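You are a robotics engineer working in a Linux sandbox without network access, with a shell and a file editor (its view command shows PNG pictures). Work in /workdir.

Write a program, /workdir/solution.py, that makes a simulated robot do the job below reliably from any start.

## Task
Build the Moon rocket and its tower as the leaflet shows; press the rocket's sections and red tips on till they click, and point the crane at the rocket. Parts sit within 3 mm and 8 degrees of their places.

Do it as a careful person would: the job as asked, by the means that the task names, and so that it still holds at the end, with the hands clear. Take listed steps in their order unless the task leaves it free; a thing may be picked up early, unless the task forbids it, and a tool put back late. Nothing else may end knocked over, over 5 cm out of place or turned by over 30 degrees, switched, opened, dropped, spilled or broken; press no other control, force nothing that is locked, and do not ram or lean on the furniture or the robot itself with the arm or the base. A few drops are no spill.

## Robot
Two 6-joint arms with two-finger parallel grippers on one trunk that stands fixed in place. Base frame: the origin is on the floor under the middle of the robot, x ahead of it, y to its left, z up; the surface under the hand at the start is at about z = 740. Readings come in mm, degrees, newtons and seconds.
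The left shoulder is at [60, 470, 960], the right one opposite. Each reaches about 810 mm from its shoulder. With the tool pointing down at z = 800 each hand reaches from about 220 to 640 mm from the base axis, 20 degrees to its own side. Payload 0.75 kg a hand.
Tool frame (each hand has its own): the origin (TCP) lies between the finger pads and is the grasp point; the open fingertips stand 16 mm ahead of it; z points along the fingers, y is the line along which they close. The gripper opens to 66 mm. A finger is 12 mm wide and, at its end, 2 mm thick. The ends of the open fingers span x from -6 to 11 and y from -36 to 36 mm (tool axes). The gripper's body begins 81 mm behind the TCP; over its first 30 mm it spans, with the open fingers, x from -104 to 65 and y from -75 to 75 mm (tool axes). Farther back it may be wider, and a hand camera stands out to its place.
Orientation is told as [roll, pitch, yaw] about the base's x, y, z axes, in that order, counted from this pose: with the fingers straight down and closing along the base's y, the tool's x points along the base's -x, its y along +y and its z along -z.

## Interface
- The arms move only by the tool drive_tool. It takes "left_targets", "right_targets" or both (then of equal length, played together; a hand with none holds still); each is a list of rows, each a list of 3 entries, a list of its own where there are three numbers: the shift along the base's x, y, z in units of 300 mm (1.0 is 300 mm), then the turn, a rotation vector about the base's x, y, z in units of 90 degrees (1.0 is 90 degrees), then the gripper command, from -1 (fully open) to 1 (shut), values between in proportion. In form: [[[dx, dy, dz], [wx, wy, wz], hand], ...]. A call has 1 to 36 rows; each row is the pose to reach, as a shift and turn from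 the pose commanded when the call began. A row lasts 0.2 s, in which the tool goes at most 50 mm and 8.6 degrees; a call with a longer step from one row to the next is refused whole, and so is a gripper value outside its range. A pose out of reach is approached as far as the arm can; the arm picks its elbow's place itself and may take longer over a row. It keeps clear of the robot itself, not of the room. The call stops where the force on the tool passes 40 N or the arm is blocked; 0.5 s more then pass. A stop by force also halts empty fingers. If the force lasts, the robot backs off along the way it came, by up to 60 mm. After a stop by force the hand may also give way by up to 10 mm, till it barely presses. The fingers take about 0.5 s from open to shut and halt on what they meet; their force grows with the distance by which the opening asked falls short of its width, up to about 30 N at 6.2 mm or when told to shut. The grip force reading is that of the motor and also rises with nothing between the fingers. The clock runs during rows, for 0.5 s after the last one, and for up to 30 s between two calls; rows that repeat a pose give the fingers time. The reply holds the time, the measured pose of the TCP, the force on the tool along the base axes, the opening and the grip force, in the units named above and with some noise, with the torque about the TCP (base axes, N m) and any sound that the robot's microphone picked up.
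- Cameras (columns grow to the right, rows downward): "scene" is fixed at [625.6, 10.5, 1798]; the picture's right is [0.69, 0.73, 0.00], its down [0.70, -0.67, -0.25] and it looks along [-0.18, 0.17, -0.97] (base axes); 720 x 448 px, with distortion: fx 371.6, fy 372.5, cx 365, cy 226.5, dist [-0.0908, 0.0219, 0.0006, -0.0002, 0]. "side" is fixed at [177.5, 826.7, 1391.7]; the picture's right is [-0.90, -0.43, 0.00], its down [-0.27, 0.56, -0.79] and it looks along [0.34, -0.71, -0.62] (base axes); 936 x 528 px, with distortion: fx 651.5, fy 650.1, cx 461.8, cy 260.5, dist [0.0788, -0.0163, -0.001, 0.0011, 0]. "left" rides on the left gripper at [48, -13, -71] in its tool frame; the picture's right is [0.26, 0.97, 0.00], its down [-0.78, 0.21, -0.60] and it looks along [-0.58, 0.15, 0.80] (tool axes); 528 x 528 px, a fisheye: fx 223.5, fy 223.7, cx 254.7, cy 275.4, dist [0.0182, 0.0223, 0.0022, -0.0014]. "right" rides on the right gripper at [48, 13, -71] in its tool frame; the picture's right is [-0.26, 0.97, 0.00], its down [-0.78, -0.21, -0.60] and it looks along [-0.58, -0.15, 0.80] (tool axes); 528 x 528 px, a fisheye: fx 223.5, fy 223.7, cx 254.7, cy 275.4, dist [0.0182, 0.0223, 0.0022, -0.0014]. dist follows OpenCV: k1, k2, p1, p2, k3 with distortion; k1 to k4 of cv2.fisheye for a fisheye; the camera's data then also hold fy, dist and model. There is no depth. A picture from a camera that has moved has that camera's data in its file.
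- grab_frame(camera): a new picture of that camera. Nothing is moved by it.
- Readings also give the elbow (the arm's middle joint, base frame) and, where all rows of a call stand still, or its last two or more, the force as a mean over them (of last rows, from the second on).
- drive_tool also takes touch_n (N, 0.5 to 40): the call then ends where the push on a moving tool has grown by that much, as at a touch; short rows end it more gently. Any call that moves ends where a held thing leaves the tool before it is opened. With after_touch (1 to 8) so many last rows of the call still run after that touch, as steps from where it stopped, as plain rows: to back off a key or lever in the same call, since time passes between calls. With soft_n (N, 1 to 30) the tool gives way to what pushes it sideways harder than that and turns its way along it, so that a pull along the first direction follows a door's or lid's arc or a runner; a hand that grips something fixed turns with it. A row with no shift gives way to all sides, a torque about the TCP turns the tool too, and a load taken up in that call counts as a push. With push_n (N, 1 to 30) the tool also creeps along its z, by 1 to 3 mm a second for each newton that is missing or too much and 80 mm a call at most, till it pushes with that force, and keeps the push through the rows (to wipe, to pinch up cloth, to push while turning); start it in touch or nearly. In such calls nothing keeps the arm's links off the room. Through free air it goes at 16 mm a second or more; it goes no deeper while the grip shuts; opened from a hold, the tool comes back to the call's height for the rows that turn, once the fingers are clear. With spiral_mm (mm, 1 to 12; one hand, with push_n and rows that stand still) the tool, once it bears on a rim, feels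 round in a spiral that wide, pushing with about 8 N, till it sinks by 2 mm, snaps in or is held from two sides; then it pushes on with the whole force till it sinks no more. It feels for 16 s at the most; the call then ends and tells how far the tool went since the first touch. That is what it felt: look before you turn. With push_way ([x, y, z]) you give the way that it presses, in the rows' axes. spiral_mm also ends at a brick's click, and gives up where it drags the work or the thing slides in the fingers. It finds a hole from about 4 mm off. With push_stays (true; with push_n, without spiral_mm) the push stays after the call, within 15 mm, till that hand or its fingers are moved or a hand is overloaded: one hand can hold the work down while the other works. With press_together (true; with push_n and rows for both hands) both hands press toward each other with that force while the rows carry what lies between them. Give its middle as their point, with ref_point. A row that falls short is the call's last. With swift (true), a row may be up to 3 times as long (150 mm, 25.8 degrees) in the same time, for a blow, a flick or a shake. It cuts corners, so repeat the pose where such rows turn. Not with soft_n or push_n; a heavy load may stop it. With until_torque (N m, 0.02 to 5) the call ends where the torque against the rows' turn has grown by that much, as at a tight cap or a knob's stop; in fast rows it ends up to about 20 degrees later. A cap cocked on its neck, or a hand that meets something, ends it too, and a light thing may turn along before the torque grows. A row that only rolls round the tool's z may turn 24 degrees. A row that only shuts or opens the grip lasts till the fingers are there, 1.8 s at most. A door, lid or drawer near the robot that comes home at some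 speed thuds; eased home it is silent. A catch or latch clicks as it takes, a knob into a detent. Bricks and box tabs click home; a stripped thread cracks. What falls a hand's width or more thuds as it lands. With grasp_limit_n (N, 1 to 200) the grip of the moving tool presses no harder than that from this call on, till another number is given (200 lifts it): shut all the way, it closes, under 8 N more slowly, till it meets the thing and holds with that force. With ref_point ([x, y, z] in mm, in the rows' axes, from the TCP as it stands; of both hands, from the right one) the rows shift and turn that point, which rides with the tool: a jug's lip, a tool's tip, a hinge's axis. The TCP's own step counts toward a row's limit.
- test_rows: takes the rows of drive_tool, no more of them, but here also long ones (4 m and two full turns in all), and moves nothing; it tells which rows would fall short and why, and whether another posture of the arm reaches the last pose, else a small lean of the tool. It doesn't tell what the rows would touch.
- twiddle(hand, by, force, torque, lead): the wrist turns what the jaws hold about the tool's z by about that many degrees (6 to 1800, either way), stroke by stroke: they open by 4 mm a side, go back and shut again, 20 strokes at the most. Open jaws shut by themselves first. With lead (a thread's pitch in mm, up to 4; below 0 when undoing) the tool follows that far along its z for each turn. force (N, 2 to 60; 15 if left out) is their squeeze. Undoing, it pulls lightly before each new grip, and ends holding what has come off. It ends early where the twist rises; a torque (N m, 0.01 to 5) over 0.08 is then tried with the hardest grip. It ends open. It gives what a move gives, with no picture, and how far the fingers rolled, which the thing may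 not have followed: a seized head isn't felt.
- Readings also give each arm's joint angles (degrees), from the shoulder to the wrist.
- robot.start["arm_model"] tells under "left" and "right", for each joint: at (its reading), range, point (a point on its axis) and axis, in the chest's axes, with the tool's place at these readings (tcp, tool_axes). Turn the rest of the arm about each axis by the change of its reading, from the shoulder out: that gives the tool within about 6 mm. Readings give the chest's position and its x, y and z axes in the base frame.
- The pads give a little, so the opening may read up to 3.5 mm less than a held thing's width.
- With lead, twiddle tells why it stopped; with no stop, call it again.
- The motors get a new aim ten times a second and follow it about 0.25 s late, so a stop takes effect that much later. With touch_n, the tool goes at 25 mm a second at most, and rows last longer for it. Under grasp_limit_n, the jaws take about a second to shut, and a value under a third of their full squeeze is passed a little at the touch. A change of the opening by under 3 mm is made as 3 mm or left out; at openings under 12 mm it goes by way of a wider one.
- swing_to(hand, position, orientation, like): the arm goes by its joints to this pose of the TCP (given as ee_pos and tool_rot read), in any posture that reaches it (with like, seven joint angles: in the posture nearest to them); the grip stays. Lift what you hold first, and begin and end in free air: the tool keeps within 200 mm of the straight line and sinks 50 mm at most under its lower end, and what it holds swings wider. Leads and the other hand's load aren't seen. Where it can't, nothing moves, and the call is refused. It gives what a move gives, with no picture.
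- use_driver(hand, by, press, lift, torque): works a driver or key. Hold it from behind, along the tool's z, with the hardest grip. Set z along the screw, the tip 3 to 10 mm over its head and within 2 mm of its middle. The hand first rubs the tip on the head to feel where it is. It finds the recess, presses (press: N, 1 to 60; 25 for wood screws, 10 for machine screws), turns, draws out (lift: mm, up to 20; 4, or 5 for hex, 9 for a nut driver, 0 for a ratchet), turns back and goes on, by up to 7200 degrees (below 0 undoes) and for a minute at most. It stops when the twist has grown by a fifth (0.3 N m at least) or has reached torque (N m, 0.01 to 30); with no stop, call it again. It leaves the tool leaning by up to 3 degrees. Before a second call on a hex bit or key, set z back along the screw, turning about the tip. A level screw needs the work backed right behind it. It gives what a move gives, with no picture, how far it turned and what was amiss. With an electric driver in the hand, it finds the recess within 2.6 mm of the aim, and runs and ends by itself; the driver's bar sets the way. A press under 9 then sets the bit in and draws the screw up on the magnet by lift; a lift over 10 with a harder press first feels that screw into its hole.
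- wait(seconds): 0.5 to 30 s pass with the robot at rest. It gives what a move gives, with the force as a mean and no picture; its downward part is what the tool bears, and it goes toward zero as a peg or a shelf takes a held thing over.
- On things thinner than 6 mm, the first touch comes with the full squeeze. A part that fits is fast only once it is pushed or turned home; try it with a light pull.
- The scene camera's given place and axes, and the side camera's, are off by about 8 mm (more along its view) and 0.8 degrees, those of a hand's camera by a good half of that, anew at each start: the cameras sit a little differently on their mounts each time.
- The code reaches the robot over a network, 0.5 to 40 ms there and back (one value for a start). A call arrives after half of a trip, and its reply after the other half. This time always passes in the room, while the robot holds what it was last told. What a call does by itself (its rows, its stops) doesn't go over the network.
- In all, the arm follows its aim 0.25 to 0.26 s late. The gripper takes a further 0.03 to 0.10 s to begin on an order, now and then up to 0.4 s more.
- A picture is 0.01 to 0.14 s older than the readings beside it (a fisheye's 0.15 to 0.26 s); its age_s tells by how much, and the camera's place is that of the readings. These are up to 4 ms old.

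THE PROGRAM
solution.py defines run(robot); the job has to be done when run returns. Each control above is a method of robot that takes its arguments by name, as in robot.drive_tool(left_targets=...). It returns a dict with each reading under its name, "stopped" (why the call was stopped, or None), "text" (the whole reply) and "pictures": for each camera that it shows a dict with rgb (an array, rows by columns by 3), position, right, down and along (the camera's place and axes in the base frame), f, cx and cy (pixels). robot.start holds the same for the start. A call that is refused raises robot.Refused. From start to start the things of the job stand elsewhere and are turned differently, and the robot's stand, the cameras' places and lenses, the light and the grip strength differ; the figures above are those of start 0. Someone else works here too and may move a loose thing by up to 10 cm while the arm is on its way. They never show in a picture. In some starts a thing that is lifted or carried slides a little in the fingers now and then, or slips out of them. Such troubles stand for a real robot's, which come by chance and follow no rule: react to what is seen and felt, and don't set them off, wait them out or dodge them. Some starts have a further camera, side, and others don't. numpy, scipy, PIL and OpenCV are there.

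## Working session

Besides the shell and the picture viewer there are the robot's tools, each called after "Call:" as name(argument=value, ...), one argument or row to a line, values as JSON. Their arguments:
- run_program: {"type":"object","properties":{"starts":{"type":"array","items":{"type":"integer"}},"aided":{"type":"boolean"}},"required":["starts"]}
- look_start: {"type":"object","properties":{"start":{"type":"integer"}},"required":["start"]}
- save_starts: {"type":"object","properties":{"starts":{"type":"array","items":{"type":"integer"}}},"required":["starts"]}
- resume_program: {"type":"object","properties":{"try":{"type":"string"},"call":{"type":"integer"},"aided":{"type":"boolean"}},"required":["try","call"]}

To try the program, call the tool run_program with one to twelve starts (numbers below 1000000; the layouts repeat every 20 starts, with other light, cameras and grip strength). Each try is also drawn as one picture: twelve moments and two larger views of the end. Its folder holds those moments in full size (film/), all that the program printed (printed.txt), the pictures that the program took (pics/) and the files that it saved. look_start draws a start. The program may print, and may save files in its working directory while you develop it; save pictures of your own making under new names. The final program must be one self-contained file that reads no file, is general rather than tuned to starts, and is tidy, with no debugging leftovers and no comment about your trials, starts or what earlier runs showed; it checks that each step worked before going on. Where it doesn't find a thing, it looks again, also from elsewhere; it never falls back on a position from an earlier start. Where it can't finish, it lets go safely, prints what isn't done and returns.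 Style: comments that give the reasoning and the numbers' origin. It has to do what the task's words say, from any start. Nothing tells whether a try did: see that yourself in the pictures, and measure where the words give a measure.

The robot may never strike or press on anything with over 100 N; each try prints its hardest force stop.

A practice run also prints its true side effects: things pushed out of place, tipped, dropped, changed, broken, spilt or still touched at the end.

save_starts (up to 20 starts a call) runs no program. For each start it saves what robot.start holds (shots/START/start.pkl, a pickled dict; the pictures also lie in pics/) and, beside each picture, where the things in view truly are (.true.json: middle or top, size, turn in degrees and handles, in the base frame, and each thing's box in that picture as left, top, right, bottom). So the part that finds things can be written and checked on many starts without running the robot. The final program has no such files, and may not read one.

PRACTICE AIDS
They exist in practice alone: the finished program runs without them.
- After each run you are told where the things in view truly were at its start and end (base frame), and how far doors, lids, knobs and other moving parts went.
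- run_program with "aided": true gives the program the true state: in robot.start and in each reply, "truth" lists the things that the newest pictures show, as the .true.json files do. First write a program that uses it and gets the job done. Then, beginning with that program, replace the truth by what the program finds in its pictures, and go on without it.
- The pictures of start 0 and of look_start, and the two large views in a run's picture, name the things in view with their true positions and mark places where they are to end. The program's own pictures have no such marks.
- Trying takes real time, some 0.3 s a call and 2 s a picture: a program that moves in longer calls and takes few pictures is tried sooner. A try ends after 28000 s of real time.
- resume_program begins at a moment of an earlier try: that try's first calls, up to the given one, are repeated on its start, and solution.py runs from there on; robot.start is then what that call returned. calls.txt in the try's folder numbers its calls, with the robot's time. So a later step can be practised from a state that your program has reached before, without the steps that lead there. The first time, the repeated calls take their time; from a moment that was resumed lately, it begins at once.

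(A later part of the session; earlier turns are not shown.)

Call:
run_program(
  starts=[83,86,88,89,90,91,92],
)

```text
start 83: the program ran to its end; ended at 1498 s after 808 calls; force stops 0; side effects: none; picture: runs/038_start83/film.png
truly, at the start (base frame, mm): launch pad middle [405.0, -68.0, 758.0], turned 90.0 degrees; tail section middle [389.0, 308.0, 765.0], turned -91.0 degrees; red tail fin middle [281.0, 300.0, 761.0], turned -91.0 degrees; red tail fin middle [279.0, 205.0, 761.0], turned -91.0 degrees; red tail fin middle [323.0, 299.0, 761.0], turned -91.0 degrees; red tail fin middle [321.0, 204.0, 761.0], turned -91.0 degrees; strap-on booster middle [483.0, 231.0, 797.0], turned -91.0 degrees; tower section middle [485.0, -330.0, 800.0], turned -90.0 degrees; strap-on booster middle [481.0, 171.0, 797.0], turned -91.0 degrees; tower section middle [485.0, -390.0, 800.0], turned -90.0 degrees; yellow crane middle [395.0, -389.0, 759.0], turned -80.0 degrees; first stage middle [481.0, 306.0, 788.0], turned -91.0 degrees; black interstage ring middle [298.0, -253.0, 756.0], turned -90.0 degrees; second stage middle [482.0, -253.0, 776.0], turned -90.0 degrees; third stage middle [390.0, -245.0, 767.0], turned -90.0 degrees; silver capsule middle [298.0, -327.0, 761.0], turned -90.0 degrees
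truly, at the end (base frame, mm): launch pad middle [405.0, -68.0, 758.0], turned 90.0 degrees; tail section middle [405.0, -28.0, 783.0], turned 135.0 degrees; red tail fin middle [434.0, 2.0, 779.0], turned 46.0 degrees; red tail fin middle [376.0, -57.0, 779.0], turned -134.0 degrees; red tail fin middle [376.0, 2.0, 779.0], turned 135.0 degrees; red tail fin middle [434.0, -56.0, 779.0], turned -45.0 degrees; strap-on booster middle [405.0, -72.0, 815.0], turned -111.0 degrees; tower section middle [405.0, -142.0, 918.0], turned -90.0 degrees; strap-on booster middle [405.0, 17.0, 815.0], turned -121.0 degrees; tower section middle [405.0, -142.0, 818.0], turned -179.0 degrees; yellow crane middle [405.0, -118.0, 977.0], turned 90.0 degrees; first stage middle [405.0, -27.0, 840.0], turned -84.0 degrees; black interstage ring middle [405.0, -27.0, 889.0], turned -156.0 degrees; second stage middle [405.0, -27.0, 925.0], turned -12.0 degrees; third stage middle [405.0, -27.0, 972.0], turned 152.0 degrees; silver capsule middle [405.0, -27.0, 1004.0], turned 148.0 degrees
Trying again: there is no room on the way.
Trying again: there is no room on the way.
Trying again: there is no room on the way.
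Trying again: there is no room on the way.
Trying again: there is no room on the way.
Trying again: the booster can't be brought to its place by either hand.
The rocket and its tower are built.

start 86: the program ran to its end; ended at 1108 s after 643 calls; force stops 0; side effects: none; picture: runs/038_start86/film.png
truly, at the start (base frame, mm): launch pad middle [427.0, 81.0, 758.0], turned 11.0 degrees; tail section middle [440.0, 395.0, 765.0], turned -90.0 degrees; red tail fin middle [332.0, 384.0, 761.0], turned -90.0 degrees; red tail fin middle [332.0, 289.0, 761.0], turned -90.0 degrees; red tail fin middle [374.0, 384.0, 761.0], turned -90.0 degrees; red tail fin middle [374.0, 289.0, 761.0], turned -90.0 degrees; strap-on booster middle [535.0, 320.0, 797.0], turned -90.0 degrees; tower section middle [535.0, -230.0, 800.0], turned -90.0 degrees; strap-on booster middle [535.0, 260.0, 797.0], turned -90.0 degrees; tower section middle [535.0, -290.0, 800.0], turned -90.0 degrees; yellow crane middle [442.0, -259.0, 759.0], turned -5.0 degrees; first stage middle [532.0, 395.0, 788.0], turned -90.0 degrees; black interstage ring middle [348.0, -153.0, 756.0], turned -90.0 degrees; second stage middle [532.0, -153.0, 776.0], turned -90.0 degrees; third stage middle [440.0, -145.0, 767.0], turned -90.0 degrees; silver capsule middle [348.0, -227.0, 761.0], turned -90.0 degrees
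truly, at the end (base frame, mm): launch pad middle [427.0, 81.0, 758.0], turned 11.0 degrees; tail section middle [466.0, 89.0, 783.0], turned -123.0 degrees; red tail fin middle [444.0, 54.0, 779.0], turned -123.0 degrees; red tail fin middle [489.0, 123.0, 779.0], turned 56.0 degrees; red tail fin middle [432.0, 111.0, 779.0], turned 147.0 degrees; red tail fin middle [500.0, 66.0, 779.0], turned -33.0 degrees; strap-on booster middle [510.0, 98.0, 815.0], turned -54.0 degrees; tower section middle [353.0, 66.0, 818.0], turned -79.0 degrees; strap-on booster middle [423.0, 80.0, 815.0], turned -51.0 degrees; tower section middle [353.0, 66.0, 918.0], turned -79.0 degrees; yellow crane middle [377.0, 70.0, 977.0], turned 11.0 degrees; first stage middle [466.0, 89.0, 841.0], turned -123.0 degrees; black interstage ring middle [466.0, 89.0, 889.0], turned -38.0 degrees; second stage middle [466.0, 89.0, 925.0], turned -15.0 degrees; third stage middle [466.0, 89.0, 972.0], turned 16.0 degrees; silver capsule middle [466.0, 89.0, 1004.0], turned 67.0 degrees
Trying again: the tail isn't where it was.
The rocket and its tower are built.

start 88: the program crashed; ended at 131 s after 38 calls; force stops 0; side effects: none; picture: runs/038_start88/film.png
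truly, at the start (base frame, mm): launch pad middle [533.0, 130.0, 758.0], turned -150.0 degrees; tail section middle [549.0, 454.0, 765.0], turned -143.0 degrees; red tail fin middle [432.0, 434.0, 761.0], turned -90.0 degrees; red tail fin middle [432.0, 339.0, 761.0], turned -90.0 degrees; red tail fin middle [474.0, 434.0, 761.0], turned -90.0 degrees; red tail fin middle [474.0, 339.0, 761.0], turned -90.0 degrees; strap-on booster middle [635.0, 370.0, 797.0], turned -90.0 degrees; tower section middle [635.0, -180.0, 800.0], turned -90.0 degrees; strap-on booster middle [635.0, 310.0, 797.0], turned -90.0 degrees; tower section middle [635.0, -240.0, 800.0], turned -90.0 degrees; yellow crane middle [535.0, -203.0, 759.0], turned -90.0 degrees; first stage middle [632.0, 445.0, 788.0], turned -90.0 degrees; black interstage ring middle [448.0, -103.0, 756.0], turned -90.0 degrees; second stage middle [632.0, -103.0, 776.0], turned -90.0 degrees; third stage middle [540.0, -95.0, 767.0], turned -90.0 degrees; silver capsule middle [448.0, -177.0, 761.0], turned -90.0 degrees
truly, at the end (base frame, mm): launch pad middle [506.0, 79.0, 758.0], turned -150.0 degrees; tail section middle [549.0, 454.0, 765.0], turned -143.0 degrees; red tail fin middle [432.0, 434.0, 761.0], turned -90.0 degrees; red tail fin middle [432.0, 339.0, 761.0], turned -90.0 degrees; red tail fin middle [474.0, 434.0, 761.0], turned -90.0 degrees; red tail fin middle [474.0, 339.0, 761.0], turned -90.0 degrees; strap-on booster middle [635.0, 370.0, 797.0], turned -90.0 degrees; tower section middle [635.0, -180.0, 800.0], turned -90.0 degrees; strap-on booster middle [635.0, 310.0, 797.0], turned -90.0 degrees; tower section middle [635.0, -240.0, 800.0], turned -90.0 degrees; yellow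 crane middle [535.0, -203.0, 759.0], turned -90.0 degrees; first stage middle [632.0, 445.0, 788.0], turned -90.0 degrees; black interstage ring middle [448.0, -103.0, 756.0], turned -90.0 degrees; second stage middle [632.0, -103.0, 776.0], turned -90.0 degrees; third stage middle [540.0, -95.0, 767.0], turned -90.0 degrees; silver capsule middle [448.0, -177.0, 761.0], turned -90.0 degrees
Traceback (most recent call last):
  File "solution.py", line 2390, in run
    try: _run(Proxy(robot))
         ~~~~^^^^^^^^^^^^^^
  File "solution.py", line 2302, in run
    builder.build()
    ~~~~~~~~~~~~~^^
  File "solution.py", line 2287, in build
    self.arrange_pad()
    ~~~~~~~~~~~~~~~~^^
  File "solution.py", line 1927, in arrange_pad
    self.draw_pad(best[1])
    ~~~~~~~~~~~~~^^^^^^^^^
  File "solution.py", line 2328, in <lambda>
    orig=getattr(cls,name); setattr(cls,name,lambda self,*a,**k: f(orig,self,*a,**k))
                                                                 ~^^^^^^^^^^^^^^^^^^
  File "solution.py", line 2376, in <lambda>
    hook(Builder,_n)(lambda orig,b,*a,_n=_n: (note(b,' '+_n.upper()),orig(b,*a))[1])
                                                                     ~~~~^^^^^^
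  File "solution.py", line 1941, in draw_pad
    self.look(self.shoot(arm))
    ~~~~~~~~~^^^^^^^^^^^^^^^^^
  File "solution.py", line 2328, in <lambda>
    orig=getattr(cls,name); setattr(cls,name,lambda self,*a,**k: f(orig,self,*a,**k))
                                                                 ~^^^^^^^^^^^^^^^^^^
  File "solution.py", line 2362, in _
    f=orig(b,pic,free,*a,**k)
  File "solution.py", line 1693, in look
    self.lost = [body for body in self.lost if body not in fixed] + [self.pad] * gone
                                                                    ~~~~~~~~~~~^~~~~~
TypeError: can't multiply sequence by non-int of type 'numpy.bool'

start 89: the program ran to its end; ended at 1204 s after 652 calls; force stops 0; side effects: none; picture: runs/038_start89/film.png
truly, at the start (base frame, mm): launch pad middle [405.0, 41.0, 758.0], turned -158.0 degrees; tail section middle [428.0, 405.0, 765.0], turned -94.0 degrees; red tail fin middle [319.0, 402.0, 761.0], turned -94.0 degrees; red tail fin middle [313.0, 307.0, 761.0], turned -94.0 degrees; red tail fin middle [361.0, 399.0, 761.0], turned -94.0 degrees; red tail fin middle [355.0, 304.0, 761.0], turned -94.0 degrees; strap-on booster middle [517.0, 324.0, 797.0], turned -94.0 degrees; tower section middle [538.0, -246.0, 800.0], turned -96.0 degrees; strap-on booster middle [513.0, 264.0, 797.0], turned -94.0 degrees; tower section middle [532.0, -306.0, 800.0], turned -96.0 degrees; yellow crane middle [457.0, -249.0, 759.0], turned -139.0 degrees; first stage middle [520.0, 399.0, 788.0], turned -94.0 degrees; black interstage ring middle [360.0, -150.0, 756.0], turned -96.0 degrees; second stage middle [543.0, -169.0, 776.0], turned -96.0 degrees; third stage middle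 [452.0, -152.0, 767.0], turned -96.0 degrees; silver capsule middle [352.0, -224.0, 761.0], turned -96.0 degrees
truly, at the end (base frame, mm): launch pad middle [405.0, 41.0, 758.0], turned -158.0 degrees; tail section middle [368.0, 27.0, 783.0], turned -113.0 degrees; red tail fin middle [385.0, 64.0, 779.0], turned 66.0 degrees; red tail fin middle [352.0, -11.0, 779.0], turned -113.0 degrees; red tail fin middle [330.0, 43.0, 779.0], turned 157.0 degrees; red tail fin middle [405.0, 10.0, 779.0], turned -24.0 degrees; strap-on booster middle [409.0, 43.0, 815.0], turned -154.0 degrees; tower section middle [475.0, 70.0, 918.0], turned -68.0 degrees; strap-on booster middle [326.0, 10.0, 815.0], turned -101.0 degrees; tower section middle [475.0, 69.0, 818.0], turned -68.0 degrees; yellow crane middle [453.0, 60.0, 977.0], turned -157.0 degrees; first stage middle [368.0, 27.0, 841.0], turned -135.0 degrees; black interstage ring middle [368.0, 27.0, 889.0], turned -136.0 degrees; second stage middle [368.0, 27.0, 925.0], turned -2.0 degrees; third stage middle [368.0, 27.0, 972.0], turned -45.0 degrees; silver capsule middle [368.0, 27.0, 1004.0], turned 72.0 degrees
The rocket and its tower are built.

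start 90: the program ran to its end; ended at 1101 s after 615 calls; force stops 0; side effects: none; picture: runs/038_start90/film.png
truly, at the start (base frame, mm): launch pad middle [409.0, 134.0, 758.0], turned 33.0 degrees; tail section middle [451.0, 456.0, 765.0], turned 77.0 degrees; red tail fin middle [332.0, 434.0, 761.0], turned -90.0 degrees; red tail fin middle [332.0, 339.0, 761.0], turned -90.0 degrees; red tail fin middle [374.0, 434.0, 761.0], turned -90.0 degrees; red tail fin middle [374.0, 339.0, 761.0], turned -90.0 degrees; strap-on booster middle [535.0, 370.0, 797.0], turned -90.0 degrees; tower section middle [557.0, -189.0, 800.0], turned -90.0 degrees; strap-on booster middle [535.0, 310.0, 797.0], turned -90.0 degrees; tower section middle [557.0, -249.0, 800.0], turned -90.0 degrees; yellow crane middle [457.0, -211.0, 759.0], turned -90.0 degrees; first stage middle [532.0, 445.0, 788.0], turned -90.0 degrees; black interstage ring middle [371.0, -112.0, 756.0], turned -90.0 degrees; second stage middle [555.0, -112.0, 776.0], turned -90.0 degrees; third stage middle [463.0, -104.0, 767.0], turned -90.0 degrees; silver capsule middle [370.0, -186.0, 761.0], turned -90.0 degrees
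truly, at the end (base frame, mm): launch pad middle [408.0, 131.0, 758.0], turned 33.0 degrees; tail section middle [442.0, 153.0, 783.0], turned 78.0 degrees; red tail fin middle [450.0, 194.0, 779.0], turned 78.0 degrees; red tail fin middle [434.0, 113.0, 779.0], turned -101.0 degrees; red tail fin middle [402.0, 162.0, 779.0], turned 168.0 degrees; red tail fin middle [482.0, 145.0, 779.0], turned -12.0 degrees; strap-on booster middle [404.0, 129.0, 815.0], turned 160.0 degrees; tower section middle [346.0, 90.0, 918.0], turned -56.0 degrees; strap-on booster middle [479.0, 178.0, 815.0], turned -49.0 degrees; tower section middle [346.0, 90.0, 818.0], turned -56.0 degrees; yellow crane middle [366.0, 104.0, 977.0], turned 34.0 degrees; first stage middle [442.0, 153.0, 841.0], turned -121.0 degrees; black interstage ring middle [442.0, 153.0, 889.0], turned -15.0 degrees; second stage middle [442.0, 153.0, 925.0], turned 7.0 degrees; third stage middle [442.0, 153.0, 972.0], turned -88.0 degrees; silver capsule middle [442.0, 153.0, 1004.0], turned -156.0 degrees
Trying again: the booster has shifted in the fingers.
The rocket and its tower are built.

start 91: the program ran to its end; ended at 1111 s after 627 calls; force stops 0; side effects: none; picture: runs/038_start91/film.png
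truly, at the start (base frame, mm): launch pad middle [423.0, 83.0, 758.0], turned -16.0 degrees; tail section middle [440.0, 395.0, 765.0], turned -90.0 degrees; red tail fin middle [332.0, 384.0, 761.0], turned -90.0 degrees; red tail fin middle [332.0, 289.0, 761.0], turned -90.0 degrees; red tail fin middle [374.0, 384.0, 761.0], turned -90.0 degrees; red tail fin middle [374.0, 289.0, 761.0], turned -90.0 degrees; strap-on booster middle [535.0, 320.0, 797.0], turned -90.0 degrees; tower section middle [541.0, -233.0, 800.0], turned -86.0 degrees; strap-on booster middle [535.0, 260.0, 797.0], turned -90.0 degrees; tower section middle [545.0, -292.0, 800.0], turned -86.0 degrees; yellow crane middle [462.0, -242.0, 759.0], turned -87.0 degrees; first stage middle [532.0, 395.0, 788.0], turned -90.0 degrees; black interstage ring middle [348.0, -170.0, 756.0], turned -86.0 degrees; second stage middle [532.0, -156.0, 776.0], turned -86.0 degrees; third stage middle [439.0, -155.0, 767.0], turned -86.0 degrees; silver capsule middle [354.0, -244.0, 761.0], turned -86.0 degrees
truly, at the end (base frame, mm): launch pad middle [423.0, 83.0, 758.0], turned -16.0 degrees; tail section middle [462.0, 72.0, 783.0], turned -60.0 degrees; red tail fin middle [482.0, 36.0, 779.0], turned -60.0 degrees; red tail fin middle [426.0, 52.0, 779.0], turned -150.0 degrees; red tail fin middle [442.0, 108.0, 779.0], turned 119.0 degrees; red tail fin middle [498.0, 92.0, 779.0], turned 29.0 degrees; strap-on booster middle [505.0, 60.0, 815.0], turned -61.0 degrees; tower section middle [352.0, 104.0, 918.0], turned -106.0 degrees; strap-on booster middle [419.0, 84.0, 815.0], turned -83.0 degrees; tower section middle [352.0, 104.0, 818.0], turned 74.0 degrees; yellow crane middle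 [375.0, 97.0, 977.0], turned -16.0 degrees; first stage middle [462.0, 72.0, 841.0], turned -120.0 degrees; black interstage ring middle [462.0, 72.0, 889.0], turned 26.0 degrees; second stage middle [462.0, 72.0, 925.0], turned 10.0 degrees; third stage middle [462.0, 72.0, 972.0], turned 17.0 degrees; silver capsule middle [462.0, 72.0, 1004.0], turned 64.0 degrees
Trying again: the tip isn't where it was.
The rocket and its tower are built.

start 92: the program ran to its end; ended at 1078 s after 597 calls; force stops 0; side effects: none; picture: runs/038_start92/film.png
truly, at the start (base frame, mm): launch pad middle [410.0, 101.0, 758.0], turned -172.0 degrees; tail section middle [388.0, 457.0, 765.0], turned -87.0 degrees; red tail fin middle [280.0, 441.0, 761.0], turned -87.0 degrees; red tail fin middle [284.0, 346.0, 761.0], turned -87.0 degrees; red tail fin middle [322.0, 443.0, 761.0], turned -87.0 degrees; red tail fin middle [326.0, 348.0, 761.0], turned -87.0 degrees; strap-on booster middle [486.0, 386.0, 797.0], turned -87.0 degrees; tower section middle [485.0, -180.0, 800.0], turned -90.0 degrees; strap-on booster middle [489.0, 327.0, 797.0], turned -87.0 degrees; tower section middle [485.0, -240.0, 800.0], turned -90.0 degrees; yellow crane middle [385.0, -203.0, 759.0], turned -90.0 degrees; first stage middle [479.0, 461.0, 788.0], turned -87.0 degrees; black interstage ring middle [298.0, -103.0, 756.0], turned -90.0 degrees; second stage middle [482.0, -103.0, 776.0], turned -90.0 degrees; third stage middle [390.0, -95.0, 767.0], turned -90.0 degrees; silver capsule middle [298.0, -177.0, 761.0], turned -90.0 degrees
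truly, at the end (base frame, mm): launch pad middle [410.0, 101.0, 758.0], turned -172.0 degrees; tail section middle [371.0, 96.0, 783.0], turned -127.0 degrees; red tail fin middle [338.0, 120.0, 779.0], turned 144.0 degrees; red tail fin middle [346.0, 63.0, 779.0], turned -126.0 degrees; red tail fin middle [395.0, 128.0, 779.0], turned 53.0 degrees; red tail fin middle [403.0, 71.0, 779.0], turned -37.0 degrees; strap-on booster middle [415.0, 102.0, 815.0], turned -86.0 degrees; tower section middle [485.0, 111.0, 918.0], turned -82.0 degrees; strap-on booster middle [326.0, 90.0, 815.0], turned -57.0 degrees; tower section middle [485.0, 112.0, 818.0], turned 98.0 degrees; yellow crane middle [461.0, 108.0, 977.0], turned -172.0 degrees; first stage middle [371.0, 96.0, 841.0], turned -141.0 degrees; black interstage ring middle [371.0, 96.0, 889.0], turned -47.0 degrees; second stage middle [371.0, 96.0, 925.0], turned 0.0 degrees; third stage middle [371.0, 96.0, 972.0], turned -107.0 degrees; silver capsule middle [371.0, 96.0, 1004.0], turned -37.0 degrees
The rocket and its tower are built.
```

```bash
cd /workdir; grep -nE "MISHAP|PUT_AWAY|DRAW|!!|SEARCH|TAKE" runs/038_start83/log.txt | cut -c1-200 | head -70
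```

```text
57:  34    87  SEARCH
102:  60   190 TAKE tail [389. 308. 744.] lean 0 left tilt 24 grip [ 0.  0. 23.] to tail section
125:  80   231 TAKE fin [318. 300. 744.] lean 1 left tilt 12 grip [ 4.  0. 25.] to fin
149: 101   268 TAKE fin [317. 202. 744.] lean 0 left tilt 24 grip [10.  0. 22.] to fin
172: 121   301 TAKE fin [277. 299. 744.] lean 1 left tilt -24 grip [ 4.  0. 25.] to fin
196: 143   337 TAKE fin [273. 205. 744.] lean 0 left tilt 0 grip [ 4.  0. 25.] to [280.  19. 740.]
219: 165   380 TAKE fin [280.  20. 740.] lean 0 right tilt 0 grip [ 4.  0. 25.] to fin
245: 190   425 TAKE first [479. 303. 744.] lean 0 left tilt 24 grip [ 0.  0. 60.] to first stage
275: 218         !! ['heard: snap']
284: 224   476 TAKE booster [477. 171. 744.] lean 0 left tilt 12 grip [ 0.  0. 80.] to booster
308: 245   506 TAKE booster [479. 228. 744.] lean 0 left tilt 24 grip [ 0.  0. 91.] to booster
320: 255       MISHAP there is no room on the way
321: 255   521  PUT_AWAY
330: 262   536 TAKE booster [479. 230. 744.] lean 0 left tilt 24 grip [ 0.  0. 91.] to booster
344: 274       MISHAP there is no room on the way
345: 274   550  PUT_AWAY
354: 281   565 TAKE booster [480. 229. 744.] lean 0 left tilt 24 grip [ 0.  0. 91.] to booster
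366: 291       MISHAP there is no room on the way
367: 291   577  PUT_AWAY
376: 298   592 TAKE booster [481. 228. 744.] lean 0 left tilt 24 grip [ 0.  0. 91.] to booster
387: 307       MISHAP there is no room on the way
388: 307   603  PUT_AWAY
397: 314   618 TAKE booster [482. 227. 744.] lean 0 left tilt 24 grip [ 0.  0. 91.] to booster
408: 323       MISHAP there is no room on the way
409: 323   630  PUT_AWAY
458: 356   716  SEARCH
479: 370       MISHAP the booster can't be brought to its place by either hand
480: 370   778  SEARCH
500: 384   814 TAKE booster [485. 226. 744.] lean 0 left tilt 34 grip [ 0.  0. 91.] to booster
584: 465   940 TAKE tip [428. 219. 759.] lean 100 left tilt -75 grip [ 0.  0. 13.] to red tip
617: 498         !! ['heard: snap']
626: 504  1003 TAKE tip [381. 172. 744.] lean 0 left tilt -34 grip [ 0.  0. 13.] to red tip
661: 538         !! ['heard: snap']
671: 546  1073 TAKE ring [ 292. -252.  744.] lean 0 right tilt 12 grip [ 0.  0. 14.] to black ring
704: 578         !! ['heard: snap']
713: 584  1130 TAKE second [ 477. -253.  744.] lean 0 right tilt 12 grip [ 0.  0. 34.] to second stage
749: 618         !! ['heard: snap']
758: 624  1189 TAKE third [ 384. -247.  744.] lean 0 right tilt -24 grip [ 0.  0. 21.] to third stage
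794: 659         !! ['heard: snap']
803: 665  1250 TAKE capsule [ 291. -329.  744.] lean 0 right tilt -24 grip [ 0.  0. 15.] to capsule
840: 702         !! ['heard: snap']
849: 708  1315 TAKE escape [ 291. -386.  744.] lean 0 right tilt -34 grip [ 0.  0. 14.] to escape tower
875: 734         !! ['heard: snap']
882: 738  1366 TAKE tower [ 476. -392.  744.] lean 0 right tilt 0 grip [ 0.  0. 80.] to lower tower section
906: 761  1407 TAKE tower [ 479. -331.  744.] lean 0 right tilt 0 grip [ 0.  0. 80.] to upper tower section
928: 780  1441 TAKE crane [ 384. -366.  744.] lean 0 right tilt 0 grip [ 0.  0. 19.] to crane
```

```bash
cd /workdir && n=$(grep -n "MISHAP" runs/038_start90/log.txt | head -1 | cut -d: -f1); sed -n "$((n-32)),$((n+22))p" runs/038_start90/log.txt | cut -c1-220
```

```text
 194   387   look g 0.95/149 b 1.00/31 p 0.91/301 arm [ 0.4 -1.4  0.5] | booster 0.73/158 [ 0.1  0.1 -0.1 -0.1  0.   0. ] part [ 4.3  2.7 38.9  0.2 -0.2 -0.1] 
 195   389   move [ 0.4 -0.   0.4] part [ 6.2  4.  16.3  0.1 -0.   0. ] F [ 0.  -0.1  0.6]
 196   389   look g 0.95/143 b 1.00/18 p 0.76/156 arm [ 0.4 -0.4  0. ] | booster 0.73/153 [ 0.2  0.   0.1 -0.   0.2  0. ] part [ 6.3  3.8 16.3  0.   0.1 -0. ] 
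 197   390   move [ 0.6  0.6 -0.9] part [ 0.4  0.6 14.5  0.   0.1  0. ] F [ 5.6 -3.9 -1.6]
 198   392   move [-0.  -1.4  1.6] part [ 0.4 -1.5  7.5 -0.1 -0.3 -0. ] F [ 0.1 -0.3  1.6]
 199   393   move [ 0.1 -1.3  1.7] part [ 0.2 -1.5  1.7 -0.2 -0.1 -0.1] F [ 0.  -1.1  1.8]
 200   393   look g 0.91/102 b 0.94/16 p 0.78/65 arm [-0.2  0.1 -0.2] | booster 0.70/118 [ 0.8  0.1 -0.3 -0.1  0.2 -0. ] part [-0.6 -1.4  1.7 -0.1  0.1 -0.1] 
 201   395   grip 42.0 -> 41.5 0.0 [-0.4  1.  -1.4]
 202   398   move [ 0.1 -0.6 -0.9]  F [-0.1  0.  -2.5]
 202   398  CONFIRM
 203   398   look g 0.94/168 b 0.97/33 p 0.88/288 arm [-0.1  0.2 -0.1] | booster 0.59/91 [-0.1 -1.3 -1.4  0.3 -0.1  0. ]  
 203   398 TAKE booster [530. 369. 744.] lean 0 left tilt 0 grip [ 0.  0. 80.] to booster
 204   403  travel left [532. 368. 898.] [-0.5  3.4  0.6] q [-13.  29.  80.   3.  69.   5.] bias [-0.1  0.  -0.1 -0.1  0.2 -0. ]
 205   403   look g 0.82/163 p 0.81/201 arm [ 0.8 -0.3  0.3] | booster 0.91/64 [ 0.2 -0.   0.   0.   0.   0. ]  
 206   405   move [-1.1 -0.5 -0.2]  F [-0.8  0.6  1. ]
 207   405   look g 0.87/159 p 0.70/179 arm [ 0.2 -0.1 -0.3] | booster 0.90/103 [ 0.1 -0.1  0.   0.   0.   0. ]  
 208   408   move [ 0.8 -0.5  0.6]  F [-0.3 -0.8  1.4]
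 209   408   look g 0.89/155 p 0.50/135 arm [ 0.2 -0.2 -0.1] | booster 0.65/185 [-0.1  0.1  0.   0.   0.   0. ]  
 210   410   grip 0 -> 24.5 22.0 [-1.4  0.2 -2. ]
 211   411   move [ 0.2  0.1 -0.8]  F [-0.4 -0.2 -3.5]
 212   411   look g 0.95/154 p 0.63/168 arm [-0.   0.2 -0.1] | booster 0.63/190 [ 0.1  0.   0.5 -0.1 -0.1 -0. ]  
 212   411  MOUNT
 214   421  travel left [392. 121. 885.] [-1.6 -0.2  1.3] q [-48.  30.  81.   3.  67.  79.] bias [-0.   0.  -0.1  0.   0.  -0.1]
 215   421   look g 0.92/64 b 0.95/68 p 0.92/293 arm [ 0.2 -0.7  0.6] | booster 0.62/190 [-0.   0.1 -0.1 -0.1 -0.  -0. ] part [-6.1 -5.2 38.9 -0.3  0.1  0.2] 
 216   423   move [ 0.2 -0.5  0.8] part [-5.9 -4.5 16.7 -0.1  0.1  0.1] F [ 0.4 -0.4  1.3]
 217   423   look g 0.89/53 b 0.96/61 p 0.90/271 arm [-0.  -0.2 -0.2] | booster 0.62/181 [-0.   0.1  0.  -0.1 -0.   0. ] part [-4.7 -4.9 16.5 -0.  -0.   0. ] 
 218   424   move [-1.9  0.5  0.7] part [-2.1  0.6 16.1  0.   0.2 -0. ] F [-2.5  1.6 -0.9]
 219   425   move [ 0.5 -0.4 -0.8] part [ 0.2 -0.3 14.6  0.   0.2 -0. ] F [-4.2  3.5  0.5]
 220   427   move [-0.7 -0.2 -0.1] part [-0.6 -0.5  5.8 -0.1 -0.1 -0.2] F [-0.5 -0.7  1.7]
 221   428   move [-0.7 -0.5  0.4] part [-0.8 -0.5  0.4 -0.   0.  -0. ] F [-1.6  0.7  1.5]
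 222   428   look g 0.65/51 b 0.94/56 p 0.83/281 arm [-0.3 -0.1 -0. ] | booster 0.38/140 [-0.3 -0.3  0.2  0.2 -0.1 -0. ] part [ 0.  -0.6  0.3  0.1  0.2 -0. ] 
 222   428   look g 0.88/51 b 0.96/55 p 0.80/277 arm [0. 0. 0.] | booster 0.35/138 [ 0.2  0.1  0.3 -0.1  0.2 -0. ] part [ 0.7 -0.6  0.2  0.2 -0.3 -0. ] 
 222       MISHAP the booster has shifted in the fingers
 222   428  PUT_AWAY
 222   428  SET_DOWN
 223   437  travel left [376. 100. 873.] [ 1.3  0.2 -0.7] q [-51.  32.  79.   3.  67.   5.] bias [-0.  -0.1  0.2  0.  -0.2  0.1]
 224   437   look g 1.00/84 b 0.95/39 p 0.89/351 arm [-0.4 -1.2  0.3] | booster 0.71/187 [-0.2 -0.2  0.   0.1 -0.2 -0. ]  
 225   439   move [-0.4 -0.3  0.7]  F [-0.3 -0.2  0.9]
 226   441   move [ 0.5 -0.6  0.8]  F [-2.3  1.8  3.1]
 227   442   grip 42.0 -> 41.5 0.0 [-0.1  0.6 -0.9]
 228   445   move [-0.3 -0.4 -1. ]  F [-0.1 -0.1 -1.8]
 229   445   look g 0.99/88 b 0.96/54 p 0.94/346 arm [-0.3 -0.2  0. ] | booster 0.86/108 [-0.   0.1  0.   0.   0.  -0. ]  
 229   445 TAKE booster [376. 102. 762.] lean 0 left tilt -12 grip [ 0.  0. 80.] to booster
 230   448  travel left [378.  99. 916.] [0.6 1.1 0.7] q [-50.  39.  60.   2.  91.  -8.] bias [ 0.   0.1 -0.2 -0.1  0.2 -0.1]
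 231   448   look g 0.74/148 b 0.97/37 p 0.93/298 arm [-0.3 -0.   0.7] | booster 0.84/52 [ 0.1 -0.2  0.   0.   0.   0. ]  
 232   450   move [1.1 0.  0.7]  F [-0.2  0.8  1.3]
 233   450   look g 0.85/132 b 0.95/37 p 0.90/320 arm [ 0.3 -0.1 -0.3] | booster 0.89/67 [-0.1 -0.   0.   0.   0.   0. ]  
 234   453   move [ 0.4  0.1 -0.5]  F [ 1.5 -0.5  1.3]
 235   453   look g 0.90/106 b 0.92/38 p 0.91/346 arm [ 0.2 -0.3 -0.7] | booster 0.75/111 [ 0.2 -0.   0.   0.   0.  -0. ]  
 236   455   grip 0 -> 24.5 22.4 [-1.   0.2 -0.6]
 237   457   move [-0.2  0.5 -0.8]  F [ 0.6 -0.6 -2.5]
 238   457   look g 0.87/115 b 0.93/28 p 0.93/290 arm [-0.  -0.2 -0.2] | booster 0.78/114 [ 0.1 -0.1  1.1 -0.   0.  -0. ]  
 238   457  MOUNT
 239   462  travel left [392. 120. 885.] [0.2 1.3 1.3] q [-52.  33.  76.  14.  75.  57.] bias [-0.   0.1 -0.   0.   0.  -0. ]
 240   462   look g 0.98/108 b 0.92/67 p 0.93/283 arm [ 0.2 -0.3  0.9] | booster 0.79/116 [-0.2 -0.3  0.3  0.2 -0.   0. ] part [-5.1 -3.5 38.7 -0.2  0.3  0. ] 
```

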